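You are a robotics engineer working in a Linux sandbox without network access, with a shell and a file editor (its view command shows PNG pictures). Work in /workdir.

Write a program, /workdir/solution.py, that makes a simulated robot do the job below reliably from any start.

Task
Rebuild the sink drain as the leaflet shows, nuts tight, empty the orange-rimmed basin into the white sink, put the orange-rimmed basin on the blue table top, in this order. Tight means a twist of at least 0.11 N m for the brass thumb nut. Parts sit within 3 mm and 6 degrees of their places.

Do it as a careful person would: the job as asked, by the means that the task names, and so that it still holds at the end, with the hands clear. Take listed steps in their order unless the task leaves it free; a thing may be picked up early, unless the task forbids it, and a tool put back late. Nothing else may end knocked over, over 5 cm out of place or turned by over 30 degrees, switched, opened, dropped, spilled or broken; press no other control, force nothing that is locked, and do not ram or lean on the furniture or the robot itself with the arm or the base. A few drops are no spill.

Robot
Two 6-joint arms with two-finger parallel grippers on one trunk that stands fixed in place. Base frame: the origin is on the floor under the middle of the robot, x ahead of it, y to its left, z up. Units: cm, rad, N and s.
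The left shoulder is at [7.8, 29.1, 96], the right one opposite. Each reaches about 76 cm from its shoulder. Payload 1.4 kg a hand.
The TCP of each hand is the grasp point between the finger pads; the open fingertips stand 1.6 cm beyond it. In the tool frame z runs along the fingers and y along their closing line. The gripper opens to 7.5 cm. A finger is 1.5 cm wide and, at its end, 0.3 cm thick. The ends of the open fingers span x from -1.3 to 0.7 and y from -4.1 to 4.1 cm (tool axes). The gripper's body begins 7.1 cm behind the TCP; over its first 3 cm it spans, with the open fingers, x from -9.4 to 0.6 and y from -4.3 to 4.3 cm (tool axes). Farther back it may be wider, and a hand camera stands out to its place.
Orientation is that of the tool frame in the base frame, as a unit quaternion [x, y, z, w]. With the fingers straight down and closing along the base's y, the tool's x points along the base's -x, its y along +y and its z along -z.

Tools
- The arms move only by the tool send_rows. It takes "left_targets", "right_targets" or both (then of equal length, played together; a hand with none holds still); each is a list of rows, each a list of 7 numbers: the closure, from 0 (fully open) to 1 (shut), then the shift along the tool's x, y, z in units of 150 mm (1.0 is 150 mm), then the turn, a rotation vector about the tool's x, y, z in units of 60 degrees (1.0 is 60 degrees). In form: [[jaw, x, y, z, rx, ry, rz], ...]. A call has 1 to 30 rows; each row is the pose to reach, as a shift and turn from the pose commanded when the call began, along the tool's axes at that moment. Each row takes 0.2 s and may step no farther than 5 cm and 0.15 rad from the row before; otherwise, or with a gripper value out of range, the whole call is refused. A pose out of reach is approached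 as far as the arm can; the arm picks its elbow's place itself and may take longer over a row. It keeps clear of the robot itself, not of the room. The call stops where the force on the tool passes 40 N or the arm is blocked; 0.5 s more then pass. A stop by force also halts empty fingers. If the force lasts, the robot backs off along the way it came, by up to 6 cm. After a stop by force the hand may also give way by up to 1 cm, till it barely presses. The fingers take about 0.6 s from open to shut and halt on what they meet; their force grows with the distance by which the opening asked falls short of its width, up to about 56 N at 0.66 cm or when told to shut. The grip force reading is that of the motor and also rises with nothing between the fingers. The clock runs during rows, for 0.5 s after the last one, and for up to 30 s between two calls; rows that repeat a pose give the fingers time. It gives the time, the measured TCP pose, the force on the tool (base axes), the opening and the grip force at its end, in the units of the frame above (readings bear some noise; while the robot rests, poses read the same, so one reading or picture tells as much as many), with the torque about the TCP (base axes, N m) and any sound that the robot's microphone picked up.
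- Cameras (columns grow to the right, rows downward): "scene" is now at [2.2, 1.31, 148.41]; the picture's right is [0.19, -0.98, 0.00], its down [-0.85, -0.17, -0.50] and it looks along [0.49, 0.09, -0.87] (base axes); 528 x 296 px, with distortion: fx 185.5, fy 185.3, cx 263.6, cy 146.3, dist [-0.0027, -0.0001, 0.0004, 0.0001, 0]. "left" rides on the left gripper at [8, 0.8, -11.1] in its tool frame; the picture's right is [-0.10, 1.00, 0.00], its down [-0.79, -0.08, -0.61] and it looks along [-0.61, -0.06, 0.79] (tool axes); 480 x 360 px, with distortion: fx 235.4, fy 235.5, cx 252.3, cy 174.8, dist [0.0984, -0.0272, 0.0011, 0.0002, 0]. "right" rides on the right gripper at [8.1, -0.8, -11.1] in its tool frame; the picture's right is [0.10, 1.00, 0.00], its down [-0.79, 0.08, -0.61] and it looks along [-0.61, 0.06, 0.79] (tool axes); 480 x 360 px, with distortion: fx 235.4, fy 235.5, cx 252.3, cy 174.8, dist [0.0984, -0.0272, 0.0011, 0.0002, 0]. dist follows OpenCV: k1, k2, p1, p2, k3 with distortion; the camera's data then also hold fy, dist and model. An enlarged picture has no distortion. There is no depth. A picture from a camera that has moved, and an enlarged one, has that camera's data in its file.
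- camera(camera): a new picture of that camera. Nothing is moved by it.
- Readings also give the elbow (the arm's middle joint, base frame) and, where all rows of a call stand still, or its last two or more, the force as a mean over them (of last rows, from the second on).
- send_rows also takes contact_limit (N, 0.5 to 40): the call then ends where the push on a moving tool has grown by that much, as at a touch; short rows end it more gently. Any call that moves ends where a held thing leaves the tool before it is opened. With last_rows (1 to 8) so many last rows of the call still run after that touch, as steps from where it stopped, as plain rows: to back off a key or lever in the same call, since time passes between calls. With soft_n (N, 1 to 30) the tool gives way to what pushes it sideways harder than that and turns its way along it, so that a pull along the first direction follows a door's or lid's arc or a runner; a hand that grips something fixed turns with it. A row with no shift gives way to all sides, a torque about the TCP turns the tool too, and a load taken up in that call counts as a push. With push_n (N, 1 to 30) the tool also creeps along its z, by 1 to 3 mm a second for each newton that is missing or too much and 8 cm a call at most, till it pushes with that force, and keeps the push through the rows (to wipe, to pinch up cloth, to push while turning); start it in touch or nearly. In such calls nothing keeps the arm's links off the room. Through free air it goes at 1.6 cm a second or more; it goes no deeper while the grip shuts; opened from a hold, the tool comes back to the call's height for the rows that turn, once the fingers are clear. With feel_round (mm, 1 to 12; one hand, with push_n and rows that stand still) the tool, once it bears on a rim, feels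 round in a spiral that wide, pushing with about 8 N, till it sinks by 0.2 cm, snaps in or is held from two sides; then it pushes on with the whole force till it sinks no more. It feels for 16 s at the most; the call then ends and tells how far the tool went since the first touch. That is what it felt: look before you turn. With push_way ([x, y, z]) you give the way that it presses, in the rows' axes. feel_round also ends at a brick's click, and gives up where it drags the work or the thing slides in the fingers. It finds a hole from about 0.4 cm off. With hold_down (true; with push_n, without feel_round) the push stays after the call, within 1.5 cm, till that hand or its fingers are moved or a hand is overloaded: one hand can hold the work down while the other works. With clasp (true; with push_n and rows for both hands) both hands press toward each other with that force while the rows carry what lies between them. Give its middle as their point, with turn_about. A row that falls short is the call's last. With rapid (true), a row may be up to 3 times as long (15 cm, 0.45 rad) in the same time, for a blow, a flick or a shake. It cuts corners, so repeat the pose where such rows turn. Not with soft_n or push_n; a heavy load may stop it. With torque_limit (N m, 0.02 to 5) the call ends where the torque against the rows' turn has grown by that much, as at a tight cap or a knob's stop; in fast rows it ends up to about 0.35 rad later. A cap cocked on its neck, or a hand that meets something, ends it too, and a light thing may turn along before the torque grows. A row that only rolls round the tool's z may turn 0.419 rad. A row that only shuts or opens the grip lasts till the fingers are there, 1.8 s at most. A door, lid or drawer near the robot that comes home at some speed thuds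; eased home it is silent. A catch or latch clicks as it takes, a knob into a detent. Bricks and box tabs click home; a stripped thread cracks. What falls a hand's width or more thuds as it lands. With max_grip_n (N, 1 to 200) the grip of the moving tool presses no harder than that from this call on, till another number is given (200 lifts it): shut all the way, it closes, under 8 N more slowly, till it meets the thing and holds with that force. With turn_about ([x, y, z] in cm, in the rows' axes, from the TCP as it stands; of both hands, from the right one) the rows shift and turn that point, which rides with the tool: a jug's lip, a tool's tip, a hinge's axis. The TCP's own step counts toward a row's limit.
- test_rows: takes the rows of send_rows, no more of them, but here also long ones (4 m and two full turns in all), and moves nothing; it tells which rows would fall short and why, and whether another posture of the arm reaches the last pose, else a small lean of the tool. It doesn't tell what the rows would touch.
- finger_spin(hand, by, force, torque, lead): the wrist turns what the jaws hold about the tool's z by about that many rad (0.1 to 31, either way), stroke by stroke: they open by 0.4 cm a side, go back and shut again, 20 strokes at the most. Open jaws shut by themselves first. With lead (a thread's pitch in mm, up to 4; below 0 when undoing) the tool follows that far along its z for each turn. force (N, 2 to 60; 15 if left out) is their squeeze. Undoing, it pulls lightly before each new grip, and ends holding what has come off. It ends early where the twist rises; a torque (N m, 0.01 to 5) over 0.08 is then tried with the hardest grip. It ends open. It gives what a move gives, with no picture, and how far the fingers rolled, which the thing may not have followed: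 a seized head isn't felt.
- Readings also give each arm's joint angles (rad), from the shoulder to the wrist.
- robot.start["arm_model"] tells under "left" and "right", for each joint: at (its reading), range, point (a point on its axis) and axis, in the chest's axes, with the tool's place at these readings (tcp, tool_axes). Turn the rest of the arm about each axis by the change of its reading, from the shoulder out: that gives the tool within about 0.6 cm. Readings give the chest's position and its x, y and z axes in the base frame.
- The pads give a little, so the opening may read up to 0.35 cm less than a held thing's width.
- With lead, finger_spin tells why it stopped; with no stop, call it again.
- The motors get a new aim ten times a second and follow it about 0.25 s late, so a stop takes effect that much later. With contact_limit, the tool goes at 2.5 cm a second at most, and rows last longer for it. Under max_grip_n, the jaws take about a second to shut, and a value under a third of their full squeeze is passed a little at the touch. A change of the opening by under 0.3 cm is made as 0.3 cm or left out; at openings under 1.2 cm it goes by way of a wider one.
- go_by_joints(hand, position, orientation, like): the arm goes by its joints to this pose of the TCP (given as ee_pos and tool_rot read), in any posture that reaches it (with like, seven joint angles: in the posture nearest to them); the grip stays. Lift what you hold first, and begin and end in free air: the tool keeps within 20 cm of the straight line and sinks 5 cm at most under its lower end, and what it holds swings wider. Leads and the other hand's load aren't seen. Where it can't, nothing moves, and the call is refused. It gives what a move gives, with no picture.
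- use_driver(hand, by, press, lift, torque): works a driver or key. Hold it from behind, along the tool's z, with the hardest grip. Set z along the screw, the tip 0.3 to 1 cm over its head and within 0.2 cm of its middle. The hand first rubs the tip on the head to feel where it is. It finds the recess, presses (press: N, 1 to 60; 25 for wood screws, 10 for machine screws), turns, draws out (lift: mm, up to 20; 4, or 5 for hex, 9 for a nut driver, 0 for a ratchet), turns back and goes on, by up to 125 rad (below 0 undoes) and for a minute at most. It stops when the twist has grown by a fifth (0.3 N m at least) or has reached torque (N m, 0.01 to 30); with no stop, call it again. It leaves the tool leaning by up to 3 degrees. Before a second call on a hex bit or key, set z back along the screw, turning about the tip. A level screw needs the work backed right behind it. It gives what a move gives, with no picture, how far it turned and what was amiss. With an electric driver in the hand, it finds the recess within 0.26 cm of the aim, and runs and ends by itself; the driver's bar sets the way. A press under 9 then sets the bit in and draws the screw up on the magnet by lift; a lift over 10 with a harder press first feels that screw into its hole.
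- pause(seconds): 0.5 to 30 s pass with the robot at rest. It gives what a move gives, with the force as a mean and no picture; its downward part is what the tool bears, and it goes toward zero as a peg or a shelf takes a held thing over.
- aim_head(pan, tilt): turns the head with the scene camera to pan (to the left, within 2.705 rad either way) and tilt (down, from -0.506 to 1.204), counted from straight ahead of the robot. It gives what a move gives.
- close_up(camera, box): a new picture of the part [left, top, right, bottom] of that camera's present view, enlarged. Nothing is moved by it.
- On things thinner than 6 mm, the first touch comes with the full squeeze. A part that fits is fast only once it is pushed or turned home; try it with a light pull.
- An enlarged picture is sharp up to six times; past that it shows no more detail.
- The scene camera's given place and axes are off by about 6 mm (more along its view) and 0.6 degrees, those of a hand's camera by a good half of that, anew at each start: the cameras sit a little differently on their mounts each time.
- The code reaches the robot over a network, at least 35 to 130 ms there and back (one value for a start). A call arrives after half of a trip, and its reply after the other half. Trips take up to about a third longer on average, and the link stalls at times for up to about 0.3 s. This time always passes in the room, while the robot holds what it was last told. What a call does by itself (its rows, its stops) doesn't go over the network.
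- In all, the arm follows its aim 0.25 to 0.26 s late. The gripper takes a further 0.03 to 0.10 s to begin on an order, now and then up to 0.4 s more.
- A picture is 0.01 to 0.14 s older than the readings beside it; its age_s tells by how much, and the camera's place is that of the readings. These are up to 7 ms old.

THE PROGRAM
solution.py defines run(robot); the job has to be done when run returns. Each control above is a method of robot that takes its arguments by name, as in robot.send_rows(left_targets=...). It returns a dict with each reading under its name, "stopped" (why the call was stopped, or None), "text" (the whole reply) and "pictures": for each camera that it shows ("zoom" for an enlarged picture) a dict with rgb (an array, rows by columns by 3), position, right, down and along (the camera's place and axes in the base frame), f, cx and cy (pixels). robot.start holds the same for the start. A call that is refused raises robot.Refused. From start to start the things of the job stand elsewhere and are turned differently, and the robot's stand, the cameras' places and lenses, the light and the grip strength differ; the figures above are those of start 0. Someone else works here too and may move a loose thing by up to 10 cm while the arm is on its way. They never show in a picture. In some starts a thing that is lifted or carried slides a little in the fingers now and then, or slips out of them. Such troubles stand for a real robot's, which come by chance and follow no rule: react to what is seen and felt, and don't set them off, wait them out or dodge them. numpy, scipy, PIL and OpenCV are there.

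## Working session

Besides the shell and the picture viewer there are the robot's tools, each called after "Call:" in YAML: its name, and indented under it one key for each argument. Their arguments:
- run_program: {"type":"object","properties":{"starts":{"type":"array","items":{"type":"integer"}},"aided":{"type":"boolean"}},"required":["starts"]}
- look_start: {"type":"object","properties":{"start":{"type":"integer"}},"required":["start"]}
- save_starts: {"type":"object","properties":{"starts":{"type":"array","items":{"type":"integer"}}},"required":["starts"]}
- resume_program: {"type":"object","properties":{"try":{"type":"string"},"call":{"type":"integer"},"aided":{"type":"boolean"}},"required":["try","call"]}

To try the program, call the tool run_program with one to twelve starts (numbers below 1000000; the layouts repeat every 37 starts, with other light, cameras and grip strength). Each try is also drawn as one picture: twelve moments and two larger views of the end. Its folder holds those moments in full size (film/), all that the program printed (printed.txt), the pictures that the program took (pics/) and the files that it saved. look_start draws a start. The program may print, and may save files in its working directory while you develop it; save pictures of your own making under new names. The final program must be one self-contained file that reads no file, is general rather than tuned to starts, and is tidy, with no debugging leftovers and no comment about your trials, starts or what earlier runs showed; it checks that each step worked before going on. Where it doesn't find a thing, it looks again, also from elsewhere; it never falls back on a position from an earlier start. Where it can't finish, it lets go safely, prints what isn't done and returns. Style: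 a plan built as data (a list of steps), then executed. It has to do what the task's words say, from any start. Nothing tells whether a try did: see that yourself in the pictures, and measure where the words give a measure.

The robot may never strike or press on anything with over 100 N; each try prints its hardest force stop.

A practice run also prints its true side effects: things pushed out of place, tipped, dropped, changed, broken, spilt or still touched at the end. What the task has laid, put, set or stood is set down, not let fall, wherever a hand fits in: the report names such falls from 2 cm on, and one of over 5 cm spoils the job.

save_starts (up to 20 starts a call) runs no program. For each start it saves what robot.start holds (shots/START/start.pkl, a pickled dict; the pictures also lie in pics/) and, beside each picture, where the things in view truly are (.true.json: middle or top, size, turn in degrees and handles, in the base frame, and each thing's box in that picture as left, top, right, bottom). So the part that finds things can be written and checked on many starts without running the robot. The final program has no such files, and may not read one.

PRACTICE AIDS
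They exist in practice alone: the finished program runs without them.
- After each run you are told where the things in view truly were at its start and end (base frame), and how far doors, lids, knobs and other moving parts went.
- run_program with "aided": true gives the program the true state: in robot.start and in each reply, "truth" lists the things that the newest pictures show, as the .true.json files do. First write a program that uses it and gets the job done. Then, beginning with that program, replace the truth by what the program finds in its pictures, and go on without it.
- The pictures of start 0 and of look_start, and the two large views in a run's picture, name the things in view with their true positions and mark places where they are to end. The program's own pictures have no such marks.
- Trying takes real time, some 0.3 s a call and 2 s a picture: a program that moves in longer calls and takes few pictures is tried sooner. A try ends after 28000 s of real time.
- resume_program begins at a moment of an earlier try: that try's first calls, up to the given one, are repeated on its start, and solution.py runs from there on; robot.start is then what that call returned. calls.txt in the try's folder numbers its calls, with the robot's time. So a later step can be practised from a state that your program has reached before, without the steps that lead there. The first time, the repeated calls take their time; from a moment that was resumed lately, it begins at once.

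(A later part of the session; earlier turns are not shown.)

```bash
cd /workdir/dev; cat src/e_parts.py
```

```text
# ------------------------------------------------------------------ choosing grips

LEANS = np.r_[-0.35, -0.25, -0.15, np.arange(-0.05, 0.71, 0.05)]
TURNS = np.arange(-1.6, 1.61, 0.2)      # of the hand's heading, from the line of the arm
NEVER = 1000.0


def shown(hand, kind, pose, foot):
    """How far a part lies beyond what the chest hides from the hand's camera at a pose."""
    return past_chest(pose(hand.mount.p), foot) - PARTS[kind].radius


def strain(site, hand, kind, pose, foot):
    """How awkward it is to have the hand at this pose on a part; NEVER if it cannot be there."""
    room = hand.room(pose)
    if room > 0.02:
        room = min(room, hand.room(pose.shifted(UP * (PARTS[kind].height + 2.5))))
    if room <= 0.02:
        return NEVER
    gap = max(PARTS[kind].free_gap, PARTS[kind].grip_gap)
    clear = min(site.clearance(pose, gap, but=foot), site.wrist_clearance(hand, pose))
    if clear < -0.1:
        return NEVER
    eye = pose(hand.mount.p) + UP
    sight = foot + np.linspace(0.15, 0.8, 8)[:, None] * (eye - foot)
    turned = wrap(heading_of(pose) - hand.bearing(foot))
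    again = sum(ramp(abs(wrap(heading_of(pose) - heading_of(past))), 0.8, 0.0)
                for past in hand.failed if level_distance(past.p, foot) < 6.0)
    return float(1.5 * ramp(room, 0.25, 0.02) ** 2 + 2.0 * ramp(clear, 2.0, -0.1) ** 2 + 0.15 * turned ** 2 + again
                 + 0.6 * ramp(site.off_parts(sight, but=foot), 1.5, -0.5) + ramp(shown(hand, kind, pose, foot), 2.5, 1.5))


def at_studs(site, pose, gap):
    """How awkward it is to have the fingers so near to the drain's studs."""
    return 3.0 * ramp(site.bore_clearance(pose, gap)[1], 0.6, -0.2)


def holding(held, foot, heading):
    """The hand's pose that has a held part upright at a place."""
    R = swing(FINGERS_DOWN @ held.axis, UP) @ FINGERS_DOWN
    R = rot_z(heading - heading_of(Pose(R=R))) @ R
    return Pose(foot - R @ held.p, R)


def headings_at(hand, kind, held, foot, keyed):
    """The headings that a part may be set down with; the grate's holes must meet the studs."""
    if not (keyed and kind == "grate"):
        return hand.bearing(foot) + TURNS
    turned = wrap(np.pi / 2 - (holding(held, foot, 0.0) @ held).yaw - hand.bearing(foot), np.pi)
    return hand.bearing(foot) + np.array([turned, turned - np.copysign(np.pi, turned)])


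def way_in(site, hand, kind, held, target):
    """The best way to put a part in as it is held: its strain, the heading, and the height to let go at."""
    part, best = PARTS[kind], (NEVER, 0.0, 0.0)
    gap = part.grip_gap - 0.45 if part.hollow else 2.4 if kind == "ball" else part.free_gap
    level, least = holding(held, target, hand.bearing(target)), 0.3 if kind == "funnel" else -0.05
    drop = next((d for d in np.arange(0.1, part.drop + 0.01, 0.1)
                 if site.bore_clearance(level.shifted(UP * (part.seat + d)), gap)[0] > least), None)
    if drop is None:
        return best
    drop = max(drop, 3.0) if kind == "ball" else drop
    for heading in headings_at(hand, kind, held, target, True):
        pose = holding(held, target + UP * (part.seat + drop), heading)
        cost = strain(site, hand, kind, pose, target) + 0.3 * drop
        if cost < best[0] and hand.room(pose.shifted(UP * (3.5 - part.seat - drop))) > 0.02:
            best = min(best, (cost + at_studs(site, pose, gap), heading, part.seat + drop))
    return best


def ball_holds(held):
    """A ball is the same at any lean of the fingers."""
    centre = held(BALL_RADIUS * UP)
    return [Pose(centre, hand_axes(0.0, lean).T) @ Pose(-BALL_RADIUS * UP) for lean in LEANS[4:]]


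def best_grip(site, hand, kind, place, target=None):
    """The best grip on a part, with which it can be put in if a target is given: its strain, heading and lean."""
    best = (NEVER, 0.0, 0.0)
    for lean in sorted(LEANS, key=lambda lean: abs(lean - 0.35)):
        awkward, onward = 4.0 * (lean - 0.35) ** 2, None
        for heading in hand.bearing(place.p) + TURNS:
            pose = place.with_yaw(0.0) @ grip_pose(kind, heading, lean)
            cost = awkward + strain(site, hand, kind, pose, place.p)
            if cost < best[0] and level_distance(place.p, site.drain) < 7.0:
                cost += at_studs(site, pose, PARTS[kind].free_gap)
            if cost < best[0] and target is not None and kind != "ball":
                if onward is None or kind == "grate":
                    onward = way_in(site, hand, kind, pose.inverse() @ place, target)[0]
                cost += onward
            best = min(best, (cost, heading, lean))
    return best


def best_hand(site, kind, place, target=None):
    """The hand that grips a part best, and that grip; None if neither can."""
    grips = [(best_grip(site, hand, kind, place, target), hand) for hand in site.hands.values()]
    grip, hand = min(grips, key=lambda choice: choice[0][0])
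    return (hand, grip) if grip[0] < NEVER else None


# ------------------------------------------------------------------ taking a part

def askew(site, kind, foot):
    """Whether a part lies down in the bore, where the fingers can get into it."""
    return PARTS[kind].hollow and level_distance(foot, site.drain) < 1.5 and foot[2] < FLOOR_Z - 0.8


def sight_part(site, hand, kind, place, spread):
    """The pose of a part that stands near a place, from the hand's camera; None if it is not there."""
    part = PARTS[kind]
    if askew(site, kind, place.p):
        return Pose(sight_drain(site, hand, hand.look(drum(site.drain, 6.0, 1.5)), site.drain) + (part.seat + 0.3) * UP)
    view = hand.look(drum(place.p, part.radius + 0.5 + 3 * spread, part.height))
    guess = place
    if spread > 0.5:
        places = grid(place.p[:2] - 10, place.p[:2] + 10, place.p[2], 0.2)
        foot, score = best_patch(places, patch_scores(view, kind, places) * (level_distance(places, place.p) < 3.5))
        guess = Pose(foot, place.R) if score > 0.4 else place
    fits = (fit(view, kind, guess, min(spread, most), tilt) for most, tilt in ((0.5, 0.03), (1.0, 0.03), (0.5, 0.2)))
    found = next((one for one in fits if one.good(0.45 if kind in ("ring", "ball") else 0.6)), None)
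    if found is None:
        return None
    if kind != "grate":
        return found.pose
    holes = find_holes(view, found.pose)
    return None if holes is None else found.pose.with_yaw(holes)


def sight_held(hand, view):
    """Bring up to date how the part sits in the hand.  True if the picture shows it."""
    still, slid = (fit(view, hand.load, view.tool @ hand.held, spread, 1e-3 if hand.load == "ball" else tilt)
                   for spread, tilt in ((0.08, 0.012), (0.5, 0.15)))
    found = slid if slid.support > still.support + 0.15 else still
    if found.good(0.4):
        holes = find_holes(view, found.pose) if hand.load == "grate" else None
        hand.held = view.tool.inverse() @ (found.pose if holes is None else found.pose.with_yaw(holes))
    return found.good(0.4)


def across(hand, point):
    """The direction in which the arm's first joint moves a point outward."""
    return hand.side * rot_z(hand.bearing(point))[:, 1]


def come_over(site, kind, index, target):
    """Choose a hand and a grip, and bring that hand over a loose part.  Gives them and the part's pose."""
    part, place = PARTS[kind], Pose(site.loose[index][1])
    for _ in range(3):
        choice = best_hand(site, kind, place, target) or best_hand(site, kind, place)
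        if choice is None:
            raise Trouble("no hand can grip the %s" % kind)
        hand, (_, heading, lean) = choice
        hand.ask_gap(part.free_gap)
        pose = place.with_yaw(0.0) @ grip_pose(kind, heading, lean)
        pose = site.raised(hand, pose.shifted(across(hand, place.p)), max(place.p[2] + part.height, FLOOR_Z) + 3.2)
        while shown(hand, kind, pose, place.p) < 2.5:
            pose = pose.shifted([0.4, 0.0, 0.2])
        site.travel(hand, pose)
        seen = sight_part(site, hand, kind, place, 1.0)
        if seen is None:
            raise Trouble("the %s is not where it was seen" % kind)
        site.loose[index] = (kind, seen.p)
        pose = seen.with_yaw(0.0) @ grip_pose(kind, heading, lean)
        cost = strain(site, hand, kind, pose, seen.p)
        if kind == "grate" and abs(wrap(seen.yaw - place.yaw, np.pi)) > 0.1 or cost >= NEVER:
            place = Pose(seen.p, rot_z(seen.yaw))
            continue
        return hand, heading, lean, seen
    raise Trouble("no grip on the %s was found" % kind)


def take(site, kind, index, target):
    """Grip a loose part and lift it.  Gives the hand that has it."""
    part = PARTS[kind]
    hand, heading, lean, place = come_over(site, kind, index, target)

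    def grip():
        level = Pose(place.p) if place.tilt < 0.08 else place.with_yaw(0.0)
        return level @ grip_pose(kind, heading, lean)

    top = max(part.height, FLOOR_Z - place.p[2]) - part.ends
    for height, slant in ((2.2, 0.6), (1.4, 0.35), (0.8, 0.15), (0.3, 0.0)):
        hand.creep(grip().shifted(UP * (top + height) + slant * across(hand, place.p)))
        if height == 0.8 and shown(hand, kind, hand.goal, place.p) > 1.5:
            place = sight_part(site, hand, kind, place, 0.3)
            if place is None:
                raise Trouble("the %s is not where it was seen" % kind)
    for height in np.linspace(top + 0.3, -part.press, int((top + 2 * part.press) / 0.8) + 2)[1:]:
        miss = hand.creep(grip().shifted(UP * height), gain=(0.5, 0.5, 0.3))
    if miss[2] < -0.4 - part.press and not askew(site, kind, place.p):
        raise Trouble("the fingers did not get down to the %s" % kind)
    hand.load, hand.held = kind, hand.pose().inverse() @ place
    hand.held.p[1] = -0.5 * part.height * hand.held.axis[1]
    hand.set_gap(part.grip_gap, max_grip_n=200)
    if not hand.holds():
        raise Trouble("the fingers missed the %s" % kind)
    del site.loose[index]
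    lift = max(2.0, FLOOR_Z + 2.0 - place.p[2]) * UP
    hand.move(grip().shifted(lift), 4.0, rest=1)
    if not hand.holds():
        raise Trouble("the %s slipped out of the fingers" % kind)
    sight_held(hand, hand.look(drum(place.p + lift - 0.4 * UP, part.radius + 1.2, part.height)))
    return hand


def free_part(hand):
    """Loosen the fingers, higher up if something is in their way, and pull them off a part that clings to one."""
    part, gaps = PARTS[hand.load], [PARTS[hand.load].free_gap]
    if hand.load == "ball":     # slowly, lest it be flicked away; in the cup the fingers shut again behind it
        gaps = [1.95, 2.35, 1.2 if hand.goal(TIP)[2] < FLOOR_Z - 1.0 else part.free_gap]
    for _ in range(3):
        goal, before = hand.goal, hand.pose()(TIP)
        for gap in gaps:
            hand.set_gap(gap)
        drawn = (hand.pose()(TIP) - before) @ goal.R[:, 1]
        if part.hollow and abs(drawn) > 0.45:
            hand.follow([goal.shifted(-np.copysign(3.0, drawn) * goal.R[:, 1]), goal], 4.0)
        if not hand.holds():
            return
        hand.set_gap(part.grip_gap)
        hand.creep(goal.shifted(0.5 * UP))
    raise Trouble("the fingers do not come free of the %s" % hand.load)


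def let_go(site, hand, height):
    """Free the part and draw the fingers up to a height."""
    if hand.load is not None:
        free_part(hand)
    hand.load = None
    site.rise(hand, height)


def set_aside(site, hand, target=None):
    """Stand the held part on the sink's floor, where it can be gripped anew for putting it in."""
    kind, part = hand.load, PARTS[hand.load]
    choices = []
    for angle in np.radians([180, 150, 210, 120, 240, 90, 270, 65]):
        foot = site.drain + (FLANGE_RADIUS + 1.6 + part.radius) * rot_z(angle)[:, 0]
        body = drum(foot, part.radius, part.height)
        if min(site.off_furniture(body), site.off_parts(body) - 1.5) > 1.0:
            cost, heading = min((strain(site, hand, kind, holding(hand.held, foot, h), foot), h)
                                for h in headings_at(hand, kind, hand.held, foot, False))
            if cost < NEVER:
                yaw = (holding(hand.held, foot, heading) @ hand.held).yaw
                onward = best_hand(site, kind, Pose(foot, rot_z(yaw)), target) if target is not None else None
                choices.append((cost + (20.0 if onward is None else onward[1][0]), heading, foot))
    if not choices:
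        raise Trouble("there is no place to set the %s down" % kind)
    _, heading, foot = min(choices, key=lambda choice: choice[0])
    site.travel(hand, holding(hand.held, foot + 2.2 * UP + 0.6 * across(hand, foot), heading))
    sight_held(hand, hand.look(drum(foot + 2.2 * UP, part.radius + 1.8, part.height)))
    for height, slant, gain in ((1.4, 0.3, 0.5), (0.7, 0.1, 0.5), (0.25, 0.0, 0.3), (-0.15, 0.0, 0.0)):
        hand.creep(holding(hand.held, foot + height * UP + slant * across(hand, foot), heading), hand.held.p, gain)
    let_go(site, hand, FLOOR_Z + part.height + 3.0)
    site.loose.append((kind, foot))


# ------------------------------------------------------------------ putting a part in

def sight_drain(site, hand, view, drain):
    """Where the drain is for this picture, the arm's small errors being different in each posture."""
    solids = [] if hand.load is None else [
        drum_solid(view.tool @ hand.held, PARTS[hand.load].radius + 0.1, PARTS[hand.load].height * (hand.load != "grate") + 0.4)]
    found = fit(view, "flange", Pose(drain), 0.3, 0.01, lambda points: ~hidden_by(solids, view.camera.p, points))
    return found.pose.p if found.good(0.5, 0.3) and norm(found.pose.p - site.drain) < 1.2 else drain


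# where a part that is caught on its way in is tried next: shifts from its place, x along the hand's heading
ASIDES = np.vstack([np.zeros(3), circle(0.27, n=6)[[3, 0, 4, 1, 2, 5]], circle(0.5, n=8)[[4, 0, 6, 2, 5, 1, 3, 7]]])


def lower_to(hand, pose_at, height, last):
    """Lower the held part from one height to another.  Gives the height at which it is caught before that, or None."""
    kind = hand.load
    while height > last + 0.01:
        height = max(last, height - (0.5 if height > PARTS[kind].entry - 0.4 else 1.0))
        miss = hand.creep(pose_at(height), hand.held.p, (0.5, 0.5, 0.3))
        if not hand.holds():
            raise Trouble("the %s slipped out of the fingers" % kind)
        if miss[2] < -0.45:
            return height - miss[2] if height - miss[2] > last + 0.6 or kind == "nut" else None
    return None


def lower_in(site, hand, offset, heading, last):
    """Bring the held part over its place and down to a height; where it is caught, lift it and try a little aside."""
    kind, part, drain, aside = hand.load, PARTS[hand.load], site.drain, ASIDES[0]

    def pose_at(height, slant=0.0):
        turned = min(headings_at(hand, kind, hand.held, drain, True), key=lambda h: abs(h - heading))
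        foot = drain + offset + rot_z(heading) @ aside + height * UP + slant * across(hand, drain)
        return holding(hand.held, foot, turned if kind == "grate" else heading)

    start, seen = max(part.entry, STUD_TOP - 0.6), False
    site.travel(hand, pose_at(start + 3.0, 1.0))
    for height, slant in ((2.3, 0.75), (1.7, 0.55), (1.2, 0.35), (0.8, 0.18), (0.45, 0.0)):
        hand.creep(pose_at(start + height, slant), hand.held.p)
        if height in (1.7, 0.8):
            view = hand.look(np.vstack([drum(drain, 6.0, 0.0), drum(drain + offset + UP * (start + height), part.radius, part.height)]))
            seen |= sight_held(hand, view)
            drain = sight_drain(site, hand, view, drain)
    if not seen:
        raise Trouble("the %s is not seen in the fingers" % kind)
    caught = lower_to(hand, pose_at, start + 0.45, last)
    for aside in ASIDES[1:]:
        if caught is None:
            break
        hand.move(pose_at(caught + 1.6), 4.0)
        for height in (1.0, 0.6, 0.25):
            hand.creep(pose_at(caught + height), hand.held.p)
        caught = lower_to(hand, pose_at, caught + 0.25, last)
    if caught is not None:
        site.rise(hand, pose_at(start + 2.0)(TIP)[2])
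        raise Trouble("the %s does not go in" % kind)
    if kind == "ball":
        for gain in (0.6, 0.6, 0.0):
            hand.creep(pose_at(last), hand.held.p, (gain, gain, 0.0))


def in_sight(drain, steps, eye, points):
    """Which points the drain's steps do not hide."""
    seen = np.ones(len(points), bool)
    for radius, z in steps:
        share = (drain[2] + z - points[:, 2:]) / (eye[2] - points[:, 2:])
        seen &= (share[:, 0] <= 0) | (level_distance(points + share * (eye - points), drain) < radius - 0.05)
    return seen


def ball_in_cup(view, drain):
    """How far the ball lies from the drain's axis, by where the picture has its orange disc; None if nowhere."""
    middle = drain + (PARTS["ball"].seat + BALL_RADIUS) * UP
    places = grid(middle[:2] - 0.9, middle[:2] + 0.9, middle[2], 0.04).reshape(-1, 1, 3)
    out = BALL_RADIUS * circle(1.0, n=36) @ swing(UP, unit(view.camera.p - middle)).T
    seen = in_sight(drain, BORE + [CUP_MOUTH], view.camera.p, (places + out).reshape(-1, 3)).reshape(len(places), -1)
    inner, outer = (ramp(hue(view.colours(view.pixels(places + share * out)))[0], -0.3, 0.5) for share in (0.82, 1.07))
    scores = ((inner - outer) * seen).sum(1) / np.maximum(seen.sum(1), 18)
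    weights = np.clip(scores - 0.9 * scores.max(), 0, None)
    return weights @ places[:, 0] / weights.sum() - middle if scores.max() > 0.28 else None


def sight_in_drain(site, hand, kind, offset):
    """A part's pose from its seat, if the hand's camera shows it in or on the drain; else None."""
    part = PARTS[kind]
    view = hand.look(drum(site.drain, 7.0, 1.5))
    drain = sight_drain(site, hand, view, site.drain)
    seat = drain + offset + part.seat * UP

    def fitted(foot, spread, tilt):
        return fit(view, kind, Pose(foot), spread, tilt, lambda points: in_sight(drain, BORE, view.camera.p, points))

    if kind == "ball":
        off = ball_in_cup(view, drain)
        if off is not None:
            return Pose(off)
    else:
        found = fitted(seat, 0.2, 0.04)
        if found.good(0.6, 0.15):
            return found.pose.shifted(-seat)
    places = grid(drain[:2] - 13, drain[:2] + 13, FLOOR_Z, 0.2)
    allowed = (level_distance(places, drain) < 7.5) & (level_distance(places, drain - offset) > 2.0)
    guesses = [seat + height * UP for height in np.linspace(0.6, part.entry - part.seat + 0.3, 3)]
    guesses.append(best_patch(places, patch_scores(view, kind, places) * allowed)[0])
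    found = max((fitted(foot, 0.6, 0.25) for foot in guesses), key=lambda one: one.support * (one.seen > 0.3))
    return found.pose.shifted(-seat) if found.good() else None


def is_seated(kind, off):
    """Whether a pose from a part's seat is as near as a picture can tell."""
    return (off is not None and off.tilt < 0.09 and -0.25 - 0.5 * (kind == "nut") < off.p[2] < 0.65
            and level_distance(off.p, 0.0) < (1.0 if kind == "ball" else 0.5))


def look_into_drain(site, kind, offset):
    """A part's pose from its seat, seen from another side too if need be; None if it is not there."""
    seat, off = site.drain + offset + PARTS[kind].seat * UP, None
    if kind == "ball":
        return sight_in_drain(site, site.go_above(seat), kind, offset)
    hand = site.hands["left" if seat[1] > 0 else "right"]
    for way in ((0.0, 1.0, 23.0), (0.6 * hand.side, 0.95, 23.0)):
        if not is_seated(kind, off) and site.go_to_see(hand, seat, *way):
            off = sight_in_drain(site, hand, kind, offset) or off
    return off


def seat_held(site, hand, offset, regrip):
    """Put the held part in and check how it sits, or set it aside for another grip."""
    kind, target = hand.load, site.drain + offset
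    holds = ball_holds(hand.held) if kind == "ball" else [hand.held]
    (cost, heading, last), held = min(((way_in(site, hand, kind, h, target), h) for h in holds), key=lambda way: way[0])
    if cost >= NEVER or regrip:
        set_aside(site, hand, target)
        raise Trouble("the %s needs another grip" % kind)
    hand.held = held
    lower_in(site, hand, offset, heading, last)
    let_go(site, hand, FLOOR_Z + 6.0)
    if kind != "ball" and not is_seated(kind, sight_in_drain(site, hand, kind, offset)):
        if PARTS[kind].hollow:      # in case it has come up on a finger
            hand.load = kind
            hand.set_gap(PARTS[kind].grip_gap)
        raise Trouble("the %s is not seated" % kind)


def take_up(site, kind, offset, doubt):
    """Get a part into a hand, and give that hand; None if the part, being in doubt, is found to be seated."""
    site.survey()
    off = look_into_drain(site, kind, offset) if doubt and site.misses(kind) else None
    if is_seated(kind, off):
        return None
    if off is not None:
        site.loose.append((kind, site.drain + offset + PARTS[kind].seat * UP + off.p))
    if not any(other == kind for other, _ in site.loose):
        site.search(kind)
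    choices = [(level_distance(foot, site.drain), k) for k, (other, foot) in enumerate(site.loose) if other == kind]
    if not choices:
        raise Trouble("the %s was not found" % kind)
    index = min(choices)[1]
    if askew(site, kind, site.loose[index][1]):
        set_aside(site, take(site, kind, index, None), site.drain + offset)
        index = len(site.loose) - 1
    return take(site, kind, index, site.drain + offset)


def put_in(site, kind, offset=MIDDLE, finish=None):
    """Fetch a part, seat it at an offset from the drain's middle, and finish the work on it; try again where that fails."""
    hand, tries = None, 0
    for one in site.hands.values():
        one.failed = []
    for failures in range(7):
        try:
            if hand is None:
                hand, tries = take_up(site, kind, offset, failures > 0), 0
            if hand is not None:
                tries += 1
                seat_held(site, hand, offset, tries > 2)
            if finish is not None:
                finish(site, offset)
            return site.fitted.append(kind)
        except Trouble:
            if failures == 6:
                raise
            hand = None
            for one in site.hands.values():
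                one.failed.append(one.goal)
                if one.holds():
                    hand = one
                else:
                    let_go(site, one, one.goal(TIP)[2] + 2.0 * (one.goal(TIP)[2] < 82))


# ------------------------------------------------------------------ centring the ball

def on_ball(drain, heading, aside, height=0.0):
    """The shut fingers' pose on the ball's top, swung about the bore's mouth so that their ends move aside."""
    top = PARTS["ball"].seat + 2 * BALL_RADIUS + 0.3
    pose = Pose(drain + top * UP + 0.1 * rot_z(heading)[:, 0], hand_axes(heading, 0.35)) @ Pose(-TIP)
    return pose.turned(turn(np.cross(aside, UP) / -top), drain).shifted(height * UP)


def roll_ball(site, off):
    """Roll the ball to the cup's middle under the fingers' ends, which must go twice as far."""
    drain, way = site.drain, -unit(off)
    begin, end = -way * min(norm(off), 0.55), way * min(max(norm(off), 2 * norm(off) - 0.55), 0.6)

    def cost(hand, heading):
        return (max(strain(site, hand, "ball", on_ball(drain, heading, aside, height), drain)
                    for aside, height in ((begin, 0.0), (end, 0.0), (begin, 5.0)))
                + at_studs(site, on_ball(drain, heading, begin), 0.0) + 0.01 * norm(hand.goal.p - drain))

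    hand, heading = min(((hand, heading) for hand in site.hands.values() for heading in hand.bearing(drain) + TURNS),
                        key=lambda choice: cost(*choice))
    if cost(hand, heading) >= NEVER:
        raise Trouble("no hand reaches the ball in the cup")
    hand.ask_gap(0.0)
    site.travel(hand, on_ball(drain, heading, begin, 7.6).shifted(0.8 * across(hand, drain)))
    for height, slant in ((6.8, 0.55), (6.0, 0.35), (5.0, 0.15), (4.0, 0), (3.0, 0), (2.0, 0), (1.2, 0), (0.55, 0)):
        hand.creep(on_ball(drain, heading, begin, height).shifted(slant * across(hand, drain)))
        if height == 6.0:
            drain = sight_drain(site, hand, hand.look(drum(drain, 6.0, 1.5)), drain)
    for aside in [begin] * 2 + list(np.linspace(begin, end, int(norm(end - begin) / 0.25) + 2)) + [end]:
        height = hand.pose()(TIP)[2] - on_ball(drain, heading, aside)(TIP)[2]
        hand.creep(on_ball(drain, heading, aside, max(height - 0.22, -0.6)), gain=(0.3, 0.3, 0.0))
    for lift in (0.3, 0.9):
        hand.creep(on_ball(drain, heading, end, height + lift), gain=(0.3, 0.3, 0.0))
    site.rise(hand, FLOOR_Z + 4.0)


def centre_ball(site, offset):
    """The ball rolls about in the cup as it lands: see where it lies, and roll it to the middle."""
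    for tries_left in range(5, -1, -1):
        off = look_into_drain(site, "ball", offset)
        if not is_seated("ball", off):
            raise Trouble("the ball is not seen in the cup")
        if norm(off.p) < (0.2 if tries_left > 1 else 0.27):
            return
        if tries_left:
            roll_ball(site, off.p)
    print("The ball lies in the cup, but %.0f mm off its middle." % (10 * norm(off.p)))


# ------------------------------------------------------------------ tightening a nut

PITCH = 0.08
NUT_GRIP = 26.0         # N; the fingers then slip on the nut long before its thread can strip
NUT_TORQUE = 0.2        # N m


def best_stroke(site, foot):
    """The hand, lean and headings of the widest clockwise stroke about a stud."""
    best = (0.0,)
    for hand in site.hands.values():
        for lean in (0.3, 0.22, 0.38, 0.14, 0.46):
            run = []
            for heading in hand.bearing(foot) + np.arange(1.4, -1.41, -0.1):
                pose = grip_pose("nut", heading, lean).shifted(foot)
                free = hand.room(pose) > 0.08 and site.clearance(pose, 3.2) > 1.2
                run = run + [heading] if free else []
                merit = 0.1 * len(run) - 2 * abs(lean - 0.3) + 0.3 * (hand.name == "left")
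                if len(run) > 5 and merit > best[0]:
                    best = (merit, hand, lean, run)
    if len(best) == 1:
        raise Trouble("no hand can turn the nut")
    return best[1:]


def run_down(hand, pose_at, headings):
    """Turn the nut between the fingers, stroke by stroke, till it twice resists the given torque."""
    turned, stops = 0.0, 0
    while stops < 2:
        if turned > 2 * np.pi * 12:
            raise Trouble("the nut does not get tight")
        poses = [pose_at(heading, -min(0.5, PITCH * turned / (2 * np.pi))) for heading in headings]
        hand.ask_gap(PARTS["nut"].free_gap)
        back = [pose for pose, heading in zip(poses, headings) if heading > heading_of(hand.goal)][::-1]
        hand.follow([hand.goal] + (back or poses[:1]), 12.0)
        hand.creep(poses[0])
        hand.ask_gap(0.0)
        whole = hand.follow(poses, 12.0, max_grip_n=NUT_GRIP, torque_limit=NUT_TORQUE)
        if not 1.3 < hand.gap < 2.0:
            raise Trouble("the nut is not between the fingers")
        turned += headings[0] - heading_of(hand.pose())
        stops = 0 if whole else stops + 1


def tighten(site, offset):
    """Bring a hand down over the nut on a stud, and turn it tight."""
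    part, drain = PARTS["nut"], site.drain
    hand, lean, headings = best_stroke(site, drain + offset - 0.3 * UP)
    middle = headings[len(headings) // 2]

    def pose_at(heading, height, slant=0.0):
        return grip_pose("nut", heading, lean).shifted(drain + offset + UP * (part.seat + height) + slant * across(hand, drain))

    hand.ask_gap(part.free_gap)
    site.travel(hand, pose_at(middle, 3.4, 0.8))
    for height, slant in ((2.5, 0.5), (1.8, 0.25), (1.2, 0.1), (0.6, 0.0), (0.0, 0.0)):
        miss = hand.creep(pose_at(middle, height, slant))
        if height == 1.8:
            drain = sight_drain(site, hand, hand.look(drum(drain, 6.0, 1.5)), drain)
    try:
        if miss[2] < -0.6:
            raise Trouble("the fingers did not get down to the nut")
        run_down(hand, pose_at, headings)
    finally:
        hand.set_gap(part.free_gap, max_grip_n=200)
        site.rise(hand, FLOOR_Z + 6.0)
```

```bash
cd /workdir/dev; cat src/c_hand.py src/d_site.py
```

```text
# ------------------------------------------------------------------ an arm with its hand and camera

class Hand:
    """Moves one arm in true coordinates, and learns how these differ from its readings."""

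    # joint zeros, shift of the whole arm, give under weight, camera's shift and turn
    SPREAD = np.r_[0.03, 0.03, 0.03, 0.06, 0.06, 0.08, [2.0] * 3, 0.002, 0.003, 0.01, 0.01, [0.4] * 3, [0.006] * 3]

    def __init__(self, link, name):
        self.link, self.name, self.side = link, name, SIDE[name]
        self.errors = np.zeros(len(self.SPREAD))
        self.mount = self.reading().inverse() @ View(link.first["pictures"][name]).read
        self.white = None
        self.sightings = []
        self.tip_in_camera = None
        self.closure = float(np.clip(1 - self.gap / FULL_GAP, 0, 1))
        self.load = self.held = None            # what it holds, and that thing's pose in the tool frame
        self.failed = []                        # poses at which the work on the present part went wrong
        self.command = self.aim = self.reading()
        self.goal = self.pose()
        self.lag = np.zeros(3)                  # added to the commanded place, to make up for friction

    # ---- readings and the model

    def reading(self):
        last = self.link.last
        return Pose(last[self.name + "_ee_pos"], Rotation.from_quat(last[self.name + "_tool_rot"]).as_matrix())

    @property
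    def gap(self):
        return float(self.link.last[self.name + "_finger_gap"])

    @property
    def grip_force(self):
        return float(self.link.last[self.name + "_grasp_force"])

    @property
    def force(self):
        return np.array(self.link.last[self.name + "_force"], float)

    def joints(self):
        return np.delete(np.array(self.link.last[self.name + "_joint angles"], float), 2)

    def joints_at(self, reading):
        """Joint angles for a pose near the present one, also where the elbow is nearly straight."""
        q = self.joints()
        for _ in range(4):
            points, axes, pose = chain(self.side, q)
            jacobian = np.vstack([np.cross(axes, pose.p - points).T, 20 * axes.T])
            miss = np.r_[reading.p - pose.p, 20 * turn_of(reading.R @ pose.R.T)]
            q = q + np.linalg.solve(jacobian.T @ jacobian + 0.01 * np.eye(6), jacobian.T @ miss)
        return q

    def joint_errors(self, moments, errors):
        return errors[:6] + np.r_[0, errors[9:13] * moments[1:5], 0]

    def true_pose(self, q, errors=None, moments=None):
        errors = self.errors if errors is None else errors
        moments = weight_moments(self.side, q) if moments is None else moments
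        return forward(self.side, q + self.joint_errors(moments, errors)).shifted(errors[6:9])

    def true_mount(self, errors=None):
        errors = self.errors if errors is None else errors
        return Pose(self.mount.p + errors[13:16], turn(errors[16:19]) @ self.mount.R)

    def pose(self):
        return self.true_pose(self.joints_at(self.reading()))

    def joints_for(self, pose):
        q = inverse(self.side, pose.shifted(-self.errors[6:9]))
        return None if q is None else q - self.joint_errors(weight_moments(self.side, q), self.errors)

    def room(self, pose):
        """Above 0 where the arm can take the pose; about 0.3 is ample."""
        q = self.joints_for(pose)
        room = joint_room(q)
        if room < -0.1 or pose.p[0] > 38:
            return room
        return min(room, (body_clearance(forward(self.side, q)) - 0.5) / 10)

    def bearing(self, point):
        """The heading from the arm's root to a point."""
        return float(np.arctan2(point[1] - 30.0 * self.side, point[0] - 6.0))

    # ---- pictures and calibration

    def look(self, around=None, zoom=4.0):
        """A picture of the hand's camera; enlarged round some points, if given."""
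        if around is None:
            view = View(self.link.picture(self.name), self.white)
        else:
            whole = View(self.link.first["pictures"][self.name])
            whole.camera = self.pose() @ self.true_mount()
            view = View(self.link.picture(self.name, whole.box_round(around, zoom)), self.white)
        view.joints = self.joints_at(view.read @ self.mount.inverse())
        view.solids = hand_solids(round(self.gap, 1))
        self.place(view)
        return view

    def place(self, view):
        view.tool = self.true_pose(view.joints)
        view.camera = view.tool @ self.true_mount()

    def find_tips(self):
        """Measure where the fingers' ends are for the camera, from two openings.  True if these agree."""
        seen = []
        for gap in (2.0, FULL_GAP):
            self.set_gap(gap, rows=3)
            view = self.look(self.pose()([[0.7, y, z] for y in (-4.8, 4.8) for z in (3.5, -1.0)]))
            for which in (-1, 1):
                end = finger_corner(view, which, self.gap)
                if end is None:
                    return False
                seen.append((which, self.gap, (end - view.middle) / view.focal))

        def misses(x):
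            ends = np.array([x[:3] + self.mount.R.T @ [0.7, which * (gap / 2 + x[3]), 0.0]
                             for which, gap, _ in seen])
            slant = np.array([[0, which * gap / 2 * x[4]] for which, gap, _ in seen])
            return np.r_[(ends[:, :2] + slant - ends[:, 2:] * [ray for *_, ray in seen]).ravel(), (x[3] - 0.3) * 0.1]

        found = least_squares(misses, np.r_[self.mount.inverse()(TIP), 0.3, 0.0])
        if np.abs(found.fun).max() > 0.04 or norm(self.mount(found.x[:3]) - TIP) > 1.6:
            return False
        self.tip_in_camera = found.x[:3]
        return True

    def note(self, view, drain, studs):
        """Keep a sighting of the drain, with the direction of its studs if they were seen."""
        unmodelled = np.diag([0.12, 0.12, 0.12, 0.006, 0.006]) ** 2
        covariance = np.linalg.inv(drain.weight / 4 + np.diag([1e-3, 1e-3, 1e-3, 1.0, 1.0])) + unmodelled
        whiten = np.diag([0.0] * 5 + [0.0 if studs is None else 100.0])
        whiten[:5, :5] = np.linalg.inv(np.linalg.cholesky(covariance))
        seen = view.camera.inverse() @ drain.pose.with_yaw(0.0 if studs is None else studs - np.pi / 2)
        self.sightings.append((view.joints, weight_moments(self.side, view.joints), seen, whiten))

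    def calibrate(self, drain):
        """Fit the arm's errors to all sightings so far."""
        home = inverse(self.side, Pose([35.0, 15.0 * self.side, 85.0], FINGERS_DOWN))
        home_moments, home_place = weight_moments(self.side, home), forward(self.side, home).p

        def misses(x):
            errors = x * self.SPREAD
            mount = self.true_mount(errors)
            out = [x, (self.true_pose(home, errors, home_moments).p - home_place) / [1.6, 1.6, 0.6]]
            if self.tip_in_camera is not None:
                out.append((mount(self.tip_in_camera) - TIP) / 0.01)
            for q, moments, seen, whiten in self.sightings:
                thing = self.true_pose(q, errors, moments) @ mount @ seen
                out.append(whiten @ np.r_[thing.p - drain, -thing.axis[1], thing.axis[0], thing.yaw])
            return np.concatenate(out)

        self.errors = least_squares(misses, self.errors / self.SPREAD, loss="soft_l1", f_scale=2.0,
                                    max_nfev=15).x * self.SPREAD
        self.goal = self.pose()

    # ---- moving

    def send(self, readings, **options):
        """Send poses, given as they should read, to the arm.  True if none was cut short."""
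        commands = [self.command]
        for self.aim in readings:
            commands += commands[-1].steps_to(self.aim.shifted(self.lag), 4.8, 0.145)
        for first in range(1, len(commands), 30):
            steps = [self.command.inverse() @ command for command in commands[first:first + 30]]
            rows = [[self.closure] + np.r_[step.p / 15, turn_of(step.R) * 3 / np.pi].tolist() for step in steps]
            reply = self.link.call("send_rows", **{self.name + "_targets": rows}, **options)
            if reply["stopped"] or "out of reach" in reply["text"]:
                self.command = self.aim = self.reading()
                self.goal, self.lag = self.pose(), np.zeros(3)
                return False
            self.command = commands[first + len(steps) - 1]
        return True

    def reading_for(self, pose):
        q = self.joints_for(pose)
        if q is None:
            raise Trouble("a pose is out of the %s arm's reach" % self.name)
        return forward(self.side, q)

    def follow(self, poses, speed=12.0, rest=0, **options):
        """Go through true poses on straight lines, at speed cm/s."""
        readings = [self.aim]
        for pose in poses:
            readings += readings[-1].steps_to(self.reading_for(pose), 0.2 * speed, min(0.13, 0.015 * speed))
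        self.goal = poses[-1]
        return self.send(readings[1:] + readings[-1:] * rest, **options)

    def move(self, pose, speed=12.0, rest=0, **options):
        return self.follow([pose], speed, rest, **options)

    def way_to(self, pose):
        """The poses that the hand passes when all joints turn evenly to a pose."""
        start, end = self.joints_at(self.aim), self.joints_for(pose)
        if joint_room(end) < -0.05:
            raise Trouble("a pose is out of the %s arm's reach" % self.name)
        count = int(max(np.abs(end - start).max() / 0.08, norm(pose.p - self.goal.p) / 2.5)) + 1
        return [self.true_pose(start + (end - start) * k / count) for k in range(1, count)] + [pose]

    def creep(self, pose, point=TIP, gain=(0.5, 0.5, 0.5)):
        """A short step to a pose; what a point of the hand then falls short goes into the next command."""
        if not self.move(pose, 2.5):
            raise Trouble("the %s hand was stopped" % self.name)
        miss = pose(point) - self.pose()(point)
        self.lag += np.clip(miss, -0.6, 0.6) * gain
        return miss

    def ask_gap(self, gap):
        """Give the fingers a new opening with the next move."""
        self.closure = float(np.clip(1 - gap / FULL_GAP, 0, 1))

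    def set_gap(self, gap, rows=2, **options):
        self.ask_gap(gap)
        return self.send([self.aim] * rows, **options)

    def holds(self):
        """Whether something keeps the fingers from the opening that was asked for."""
        return self.load is not None and abs(self.gap - FULL_GAP * (1 - self.closure)) > 0.17


class Link:
    """The robot, with its latest readings."""

    def __init__(self, robot):
        self.robot, self.first, self.last = robot, robot.start, robot.start

    def call(self, control, **arguments):
        try:
            reply = getattr(self.robot, control)(**arguments)
        except self.robot.Refused as refusal:
            raise Trouble("%s was refused: %s" % (control, refusal)) from None
        if "left_ee_pos" in reply:
            self.last = reply
        return reply

    def picture(self, camera, box=None):
        if box is None:
            return self.call("camera", camera=camera)["pictures"][camera]
        return self.call("close_up", camera=camera, box=box)["pictures"]["zoom"]



# ------------------------------------------------------------------ the robot at the sink

class Site:
    """The robot, and what it has learnt about where things are."""

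    def __init__(self, robot):
        self.link = Link(robot)
        self.hands = {name: Hand(self.link, name) for name in SIDE}
        self.drain = self.white = self.leaflet = self.overview = None
        self.loose = []                 # (kind, foot) of the parts that stand about
        self.fitted = []                # kinds of the parts that are in the drain
        self.basin_way = []             # the poses that the basin has passed since it was gripped
        self.water = USUAL_WATER        # the weight of what it holds, in N

    def other(self, hand):
        return self.hands["right" if hand.name == "left" else "left"]

    # ---- keeping clear

    def in_sink(self, points):
        """How far points lie inside the sink's walls."""
        return (SINK_INNER - np.abs(np.asarray(points)[..., :2] - self.drain[:2])).min(-1)

    def before_leaflet(self, points):
        foot = np.full(len(points), self.drain[0] + SINK_OUTER[0] + 1.0)
        if self.leaflet is not None:
            line = np.polyval(self.leaflet, points[:, 1])
            foot = np.where(points[:, 1] > self.drain[1] + SINK_OUTER[1], line, np.maximum(line, foot))
        foot = np.where(points[:, 1] > self.drain[1], foot + 0.3 * (points[:, 2] - TABLE_Z), self.drain[0] + TABLE_BACK)
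        return foot - points[:, 0]

    def off_furniture(self, points):
        """How far points keep from the sink's walls and rim, and from the leaflet."""
        inside = self.in_sink(points)
        walls = np.max([inside, SINK_INNER[0] - SINK_OUTER[0] - inside, points[:, 2] - RIM_Z], 0)
        return float(np.minimum(walls, self.before_leaflet(points)).min())

    def off_tap(self, points):
        off = points - self.drain - TAP
        off = np.c_[np.minimum(off[:, 0], 0), off[:, 1], off[:, 2] - np.clip(off[:, 2], 0, 6)]
        return float(np.linalg.norm(off, axis=1).min())

    def off_ground(self, points):
        return float((points[:, 2] - np.where(self.in_sink(points) > 0, FLOOR_Z, TABLE_Z)).min())

    def off_parts(self, points, but=None):
        """How far points keep from the loose parts, but for the one at a given place."""
        return min((float(np.maximum(level_distance(points, foot) - PARTS[kind].radius,
                                     points[:, 2] - foot[2] - PARTS[kind].height).min())
                    for kind, foot in self.loose if but is None or level_distance(foot, but) > 1.0), default=9.0)

    def clearance(self, pose, gap, but=None):
        """How far the hand keeps from all that is known, the ground under its fingers aside."""
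        body = pose(BODY_POINTS)
        points = np.vstack([pose(finger_points(gap)), body])
        return min(self.off_furniture(points), self.off_ground(body), self.off_parts(points, but))

    def wrist_clearance(self, hand, pose):
        """How far the wrist and the gripper's body keep from the tap and the leaflet, at a pose that the arm can take."""
        points = wrist_points(hand.side, hand.joints_for(pose)) + hand.errors[6:9]
        return min(self.off_tap(points) - 8.0, self.off_tap(pose(BODY_POINTS)) - 6.0, self.before_leaflet(points).min() - 3.5)

    def bore_clearance(self, pose, gap):
        """How far the fingers keep from the drain's steps, and from its studs."""
        points = pose(finger_points(gap)) - self.drain
        steps = min(np.maximum(radius - level_distance(points, 0.0), points[:, 2] - z).min() for radius, z in BORE)
        studs = pose.inverse()(self.drain + STUDS + STUD_TOP * UP)
        return float(steps), min(float((studs @ s[:, :3].T + s[:, 3]).max(1).min()) for s in hand_solids(gap)) - 0.25

    def roof(self, points, margin):
        """The heights that points must keep on their way."""
        heights = np.where(self.in_sink(points) > 2.0, FLOOR_Z + 1.0, RIM_Z) + margin
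        for kind, foot in self.loose:
            near = level_distance(points, foot) < PARTS[kind].radius + 2.5
            heights[near] = np.maximum(heights[near], foot[2] + PARTS[kind].height + 3.0)
        heights[points[:, 1] < self.drain[1] - SINK_INNER[1] - 1] = TABLE_Z + BASIN_HEIGHT + 3.0
        at_chest = (np.abs(points[:, :2]) < CHEST[:2] + 2.0).all(1)
        heights[at_chest] = np.maximum(heights[at_chest], CHEST[2] + 2.0)
        return heights

    # ---- getting about

    def raised(self, hand, pose, height):
        """The pose with the fingers' ends at a height at least, drawn in where the arm's reach or the tap asks for it."""
        pose = pose.shifted(UP * max(0.0, height - pose(TIP)[2]))
        inward = -rot_z(hand.bearing(pose.p))[:, 0]
        ways = [(d, 0.0) for d in np.arange(0, 16, 0.25)] + [(d, a) for a in (0.1, 0.2, 0.3, 0.45) for d in (0, 3, 6)]
        choices = (pose.turned(turn(np.cross(UP, inward) * lean), pose(TIP)).shifted(d * inward) for d, lean in ways)
        return next((choice for choice in choices
                     if joint_room(hand.joints_for(choice)) > 0 and self.wrist_clearance(hand, choice) > 0), pose)

    def upright_way(self, hand, pose, heights):
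        count = int(abs(heights[1] - heights[0]) / 2) + 2
        return [self.raised(hand, pose, z) for z in np.linspace(*heights, count)[1:]]

    def rise(self, hand, height, speed=8.0):
        if height > hand.goal(TIP)[2] + 0.05:
            hand.follow(self.upright_way(hand, hand.goal, (hand.goal(TIP)[2], height)), speed)

    def way_over(self, hand, pose):
        """Poses that lead to a pose over all that stands in between, no higher than they need."""
        shape, margin = HAND_POINTS, 5.0
        if hand.load is not None:
            part = PARTS[hand.load]
            shape, margin = np.vstack([shape, hand.held(drum(0.0, part.radius, part.height))]), 3.0
        poses = [hand.goal] + hand.way_to(pose)
        if len(poses) < 6 and level_distance(pose(TIP), hand.goal(TIP)) < 3:
            return poses[1:]
        needs = [p(TIP)[2] + (self.roof(p(shape), margin) - p(shape)[:, 2]).max() for p in poses]
        heights = [max(needs[max(0, k - 1):k + 2] + [p(TIP)[2]]) for k, p in enumerate(poses)]
        return (self.upright_way(hand, poses[0], (poses[0](TIP)[2], heights[0]))
                + [self.raised(hand, p, z) for p, z in zip(poses[1:], heights[1:])]
                + self.upright_way(hand, pose, (heights[-1], pose(TIP)[2])))

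    def travel(self, hand, pose, speed=14.0, alone=True):
        if alone:
            self.park(self.other(hand))
        hand.lag = np.zeros(3)
        for _ in range(3):
            arrived = hand.follow(self.way_over(hand, pose), speed)
            if hand.load is not None and not hand.holds():
                raise Trouble("the %s slipped out of the fingers" % hand.load)
            if arrived:
                return
            speed = 9.0
        raise Trouble("the %s arm did not get where it should" % hand.name)

    def park(self, hand):
        """Swing an arm aside, out of the head's view and the other arm's way."""
        heading = 1.15 * hand.side
        pose = Pose(arm_root(hand.side) + 24 * rot_z(heading)[:, 0] + 2 * UP, hand_axes(heading, 0.0))
        if norm(hand.goal.p - pose.p) < 3:
            return
        if self.drain is None:
            hand.follow(hand.way_to(pose), 20.0)
        else:
            self.travel(hand, pose, 20.0, alone=False)

    def view_pose(self, hand, point, heading, elevation, distance, above=0.25):
        """The hand's pose from which its camera sees a point, an angle above the picture's middle."""
        sight = rot_z(heading) @ [np.cos(elevation), 0, -np.sin(elevation)]
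        R = hand_axes(heading, np.pi / 2 - elevation + above - np.arccos(hand.mount.axis[2]))
        return Pose(point - distance * sight - R @ hand.mount.p, R)

    def go_to_see(self, hand, point, turned, elevation, distance):
        """Point the hand's camera at a point, as nearly in the given way as the arm can.  True if it can."""
        choices = (self.view_pose(hand, point, hand.bearing(point) + turned * share, elevation - lower, distance + farther)
                   for share in (1, 0.75, 0.5, 0.25, 0) for lower in (0, 0.1, 0.2, -0.2, -0.4) for farther in (0, 3, 6))
        return self.go_to_first(hand, choices)

    def go_to_first(self, hand, poses):
        """Bring the hand to rest at the first of the poses that it can freely take.  True if there is one."""
        pose = next((p for p in poses if hand.room(p) > 0.08 and self.clearance(p, FULL_GAP) > 2.0
                     and self.wrist_clearance(hand, p) > 0.5), None)
        if pose is not None:
            self.travel(hand, pose)
            hand.move(pose, rest=2)
        return pose is not None

    def go_above(self, point):
        """Bring a hand's camera as steeply over a point as the arms allow.  Gives that hand."""
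        for elevations in ((1.4, 1.3), (1.25, 1.2, 1.15, 1.1)):
            for hand in sorted(self.hands.values(), key=lambda hand: norm(hand.goal.p - point)):
                if self.go_to_first(hand, (self.view_pose(hand, point, hand.bearing(point) + turned, elevation, 23.0, 0.42)
                                           for elevation in elevations for turned in (0, 0.5, -0.5, 1, -1, 1.4, -1.4))):
                    return hand
        raise Trouble("no hand can look down into the drain")

    # ---- looking about

    def enlarged(self, points):
        """A picture of the head's camera, enlarged round some points."""
        if self.overview is None:
            self.overview = View(self.link.picture("scene"))
        return View(self.link.picture("scene", self.overview.box_round(points)), self.white)

    def head_view(self, xs, ys, zs):
        """An enlarged picture of a box, with both arms out of the way."""
        for hand in self.hands.values():
            self.park(hand)
        return self.enlarged([[x, y, z] for x in xs for y in ys for z in zs])

    def parts_in(self, view):
        """The loose parts that a picture shows on the table and on the sink's floor, as (kind, foot)."""
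        found = []
        table = grid(self.drain[:2] - (TABLE_FRONT + 1, SINK_OUTER[1] + 6), self.drain[:2] + (30, TABLE_SIDE), TABLE_Z, 0.25)
        floor = grid(self.drain[:2] - SINK_INNER - 4, self.drain[:2] + SINK_INNER + 4, FLOOR_Z, 0.25)
        through = floor + (view.camera.p - floor) * (RIM_Z - FLOOR_Z) / (view.camera.p[2] - FLOOR_Z)
        zones = [(table, (self.in_sink(table) < 0.3) & (self.before_leaflet(table.reshape(-1, 3)) > 0).reshape(table.shape[:2])),
                 (floor, (self.in_sink(floor) > 0) & (self.in_sink(through) > 0) & (level_distance(floor, self.drain) > 7.0))]
        for kind in ("grate", "sieve", "funnel", "cup", "ring", "ball", "nut"):
            scores = [patch_scores(view, kind, places) * allowed for places, allowed in zones]
            for _ in range((2 if kind == "nut" else 1) - self.fitted.count(kind)):
                for other, foot in found:
                    for (places, _), score in zip(zones, scores):
                        score[level_distance(places, foot) < PARTS[other].radius + 0.9] = 0
                foot, score = max((best_patch(places, score) for (places, _), score in zip(zones, scores)),
                                  key=lambda patch: patch[1])
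                if score > 0.5:
                    found.append((kind, foot))
        return found

    def survey(self):
        """See where the loose parts are now."""
        view = self.head_view(self.drain[0] + np.array([-25, 27]), self.drain[1] + np.array([-18, 65]), [TABLE_Z])
        if self.leaflet is None:
            self.leaflet = find_leaflet(view, self.drain)
        self.loose = self.parts_in(view)

    def misses(self, kind):
        """Whether a part of this kind is neither fitted nor known to stand about."""
        return [other for other, _ in self.loose].count(kind) + self.fitted.count(kind) < (2 if kind == "nut" else 1)

    def search(self, kind):
        """Look for a part with the left hand's camera, where the head's may not see it."""
        hand = self.hands["left"]
        for x, y, z in ((-16, 26, TABLE_Z), (-14, 48, TABLE_Z), (8, 44, TABLE_Z), (8, 24, TABLE_Z), (-8, 0, FLOOR_Z)):
            if self.go_to_see(hand, np.r_[self.drain[:2] + (x, y), z], 0.6 * np.sign(x), 1.15, 30.0):
                seen = [(other, foot) for other, foot in self.parts_in(hand.look()) if other == kind]
                if seen:
                    self.loose += seen
                    return


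def find_drain(site):
    for pan, tilt in ((0.15, 1.0), (-0.2, 0.9), (0.5, 0.9)):
        site.link.call("aim_head", pan=pan, tilt=tilt)
        site.overview = None
        view = site.head_view((22, 68), (-28, 24), [FLOOR_Z])
        found = find_flange(view, (45.0, -2.0), 22.0)
        if found is not None:
            view.balance(found[1])
            flange = fit(view, "drain", Pose(found[0]), (0.6, 0.6, 0.02), 0.01)
            if flange.good():
                site.drain, site.white = np.r_[flange.pose.p[:2], FLOOR_Z], found[1]
                return site.survey()
    raise Trouble("the drain was not found")


def calibrate(site, name):
    """Look at the drain from several sides, and at the own fingers, to learn an arm's errors."""
    hand = site.hands[name]
    for way in ((0.0, 0.85, 28), (0.9, 0.95, 24), (-0.9, 0.95, 24), (0.0, 0.7, 19), (0.4, 0.7, 22), (-0.4, 0.8, 30)):
        if not site.go_to_see(hand, site.drain, *way):
            continue
        rough = not hand.sightings
        view = hand.look(site.drain + circle(13.0 if rough else 7.5))
        spot = find_flange(view, site.drain, 7.0 if rough else 4.0)
        if spot is None:
            continue
        if hand.white is None:
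            hand.white = spot[1]
            view.balance(hand.white)
        flange = fit(view, "drain", fit(view, "drain", Pose(spot[0]), 0.9, 0.05).pose, 0.9, 0.05)
        if not flange.good(0.7, 0.5):
            continue
        if hand.tip_in_camera is None:
            hand.find_tips()
        hand.note(view, flange, find_studs(view, flange.pose))
        hand.calibrate(site.drain)
        if len(hand.sightings) >= 4 and hand.tip_in_camera is not None:
            return
    if len(hand.sightings) < 2 or hand.tip_in_camera is None:
        raise Trouble("the %s arm could not be calibrated" % name)
```

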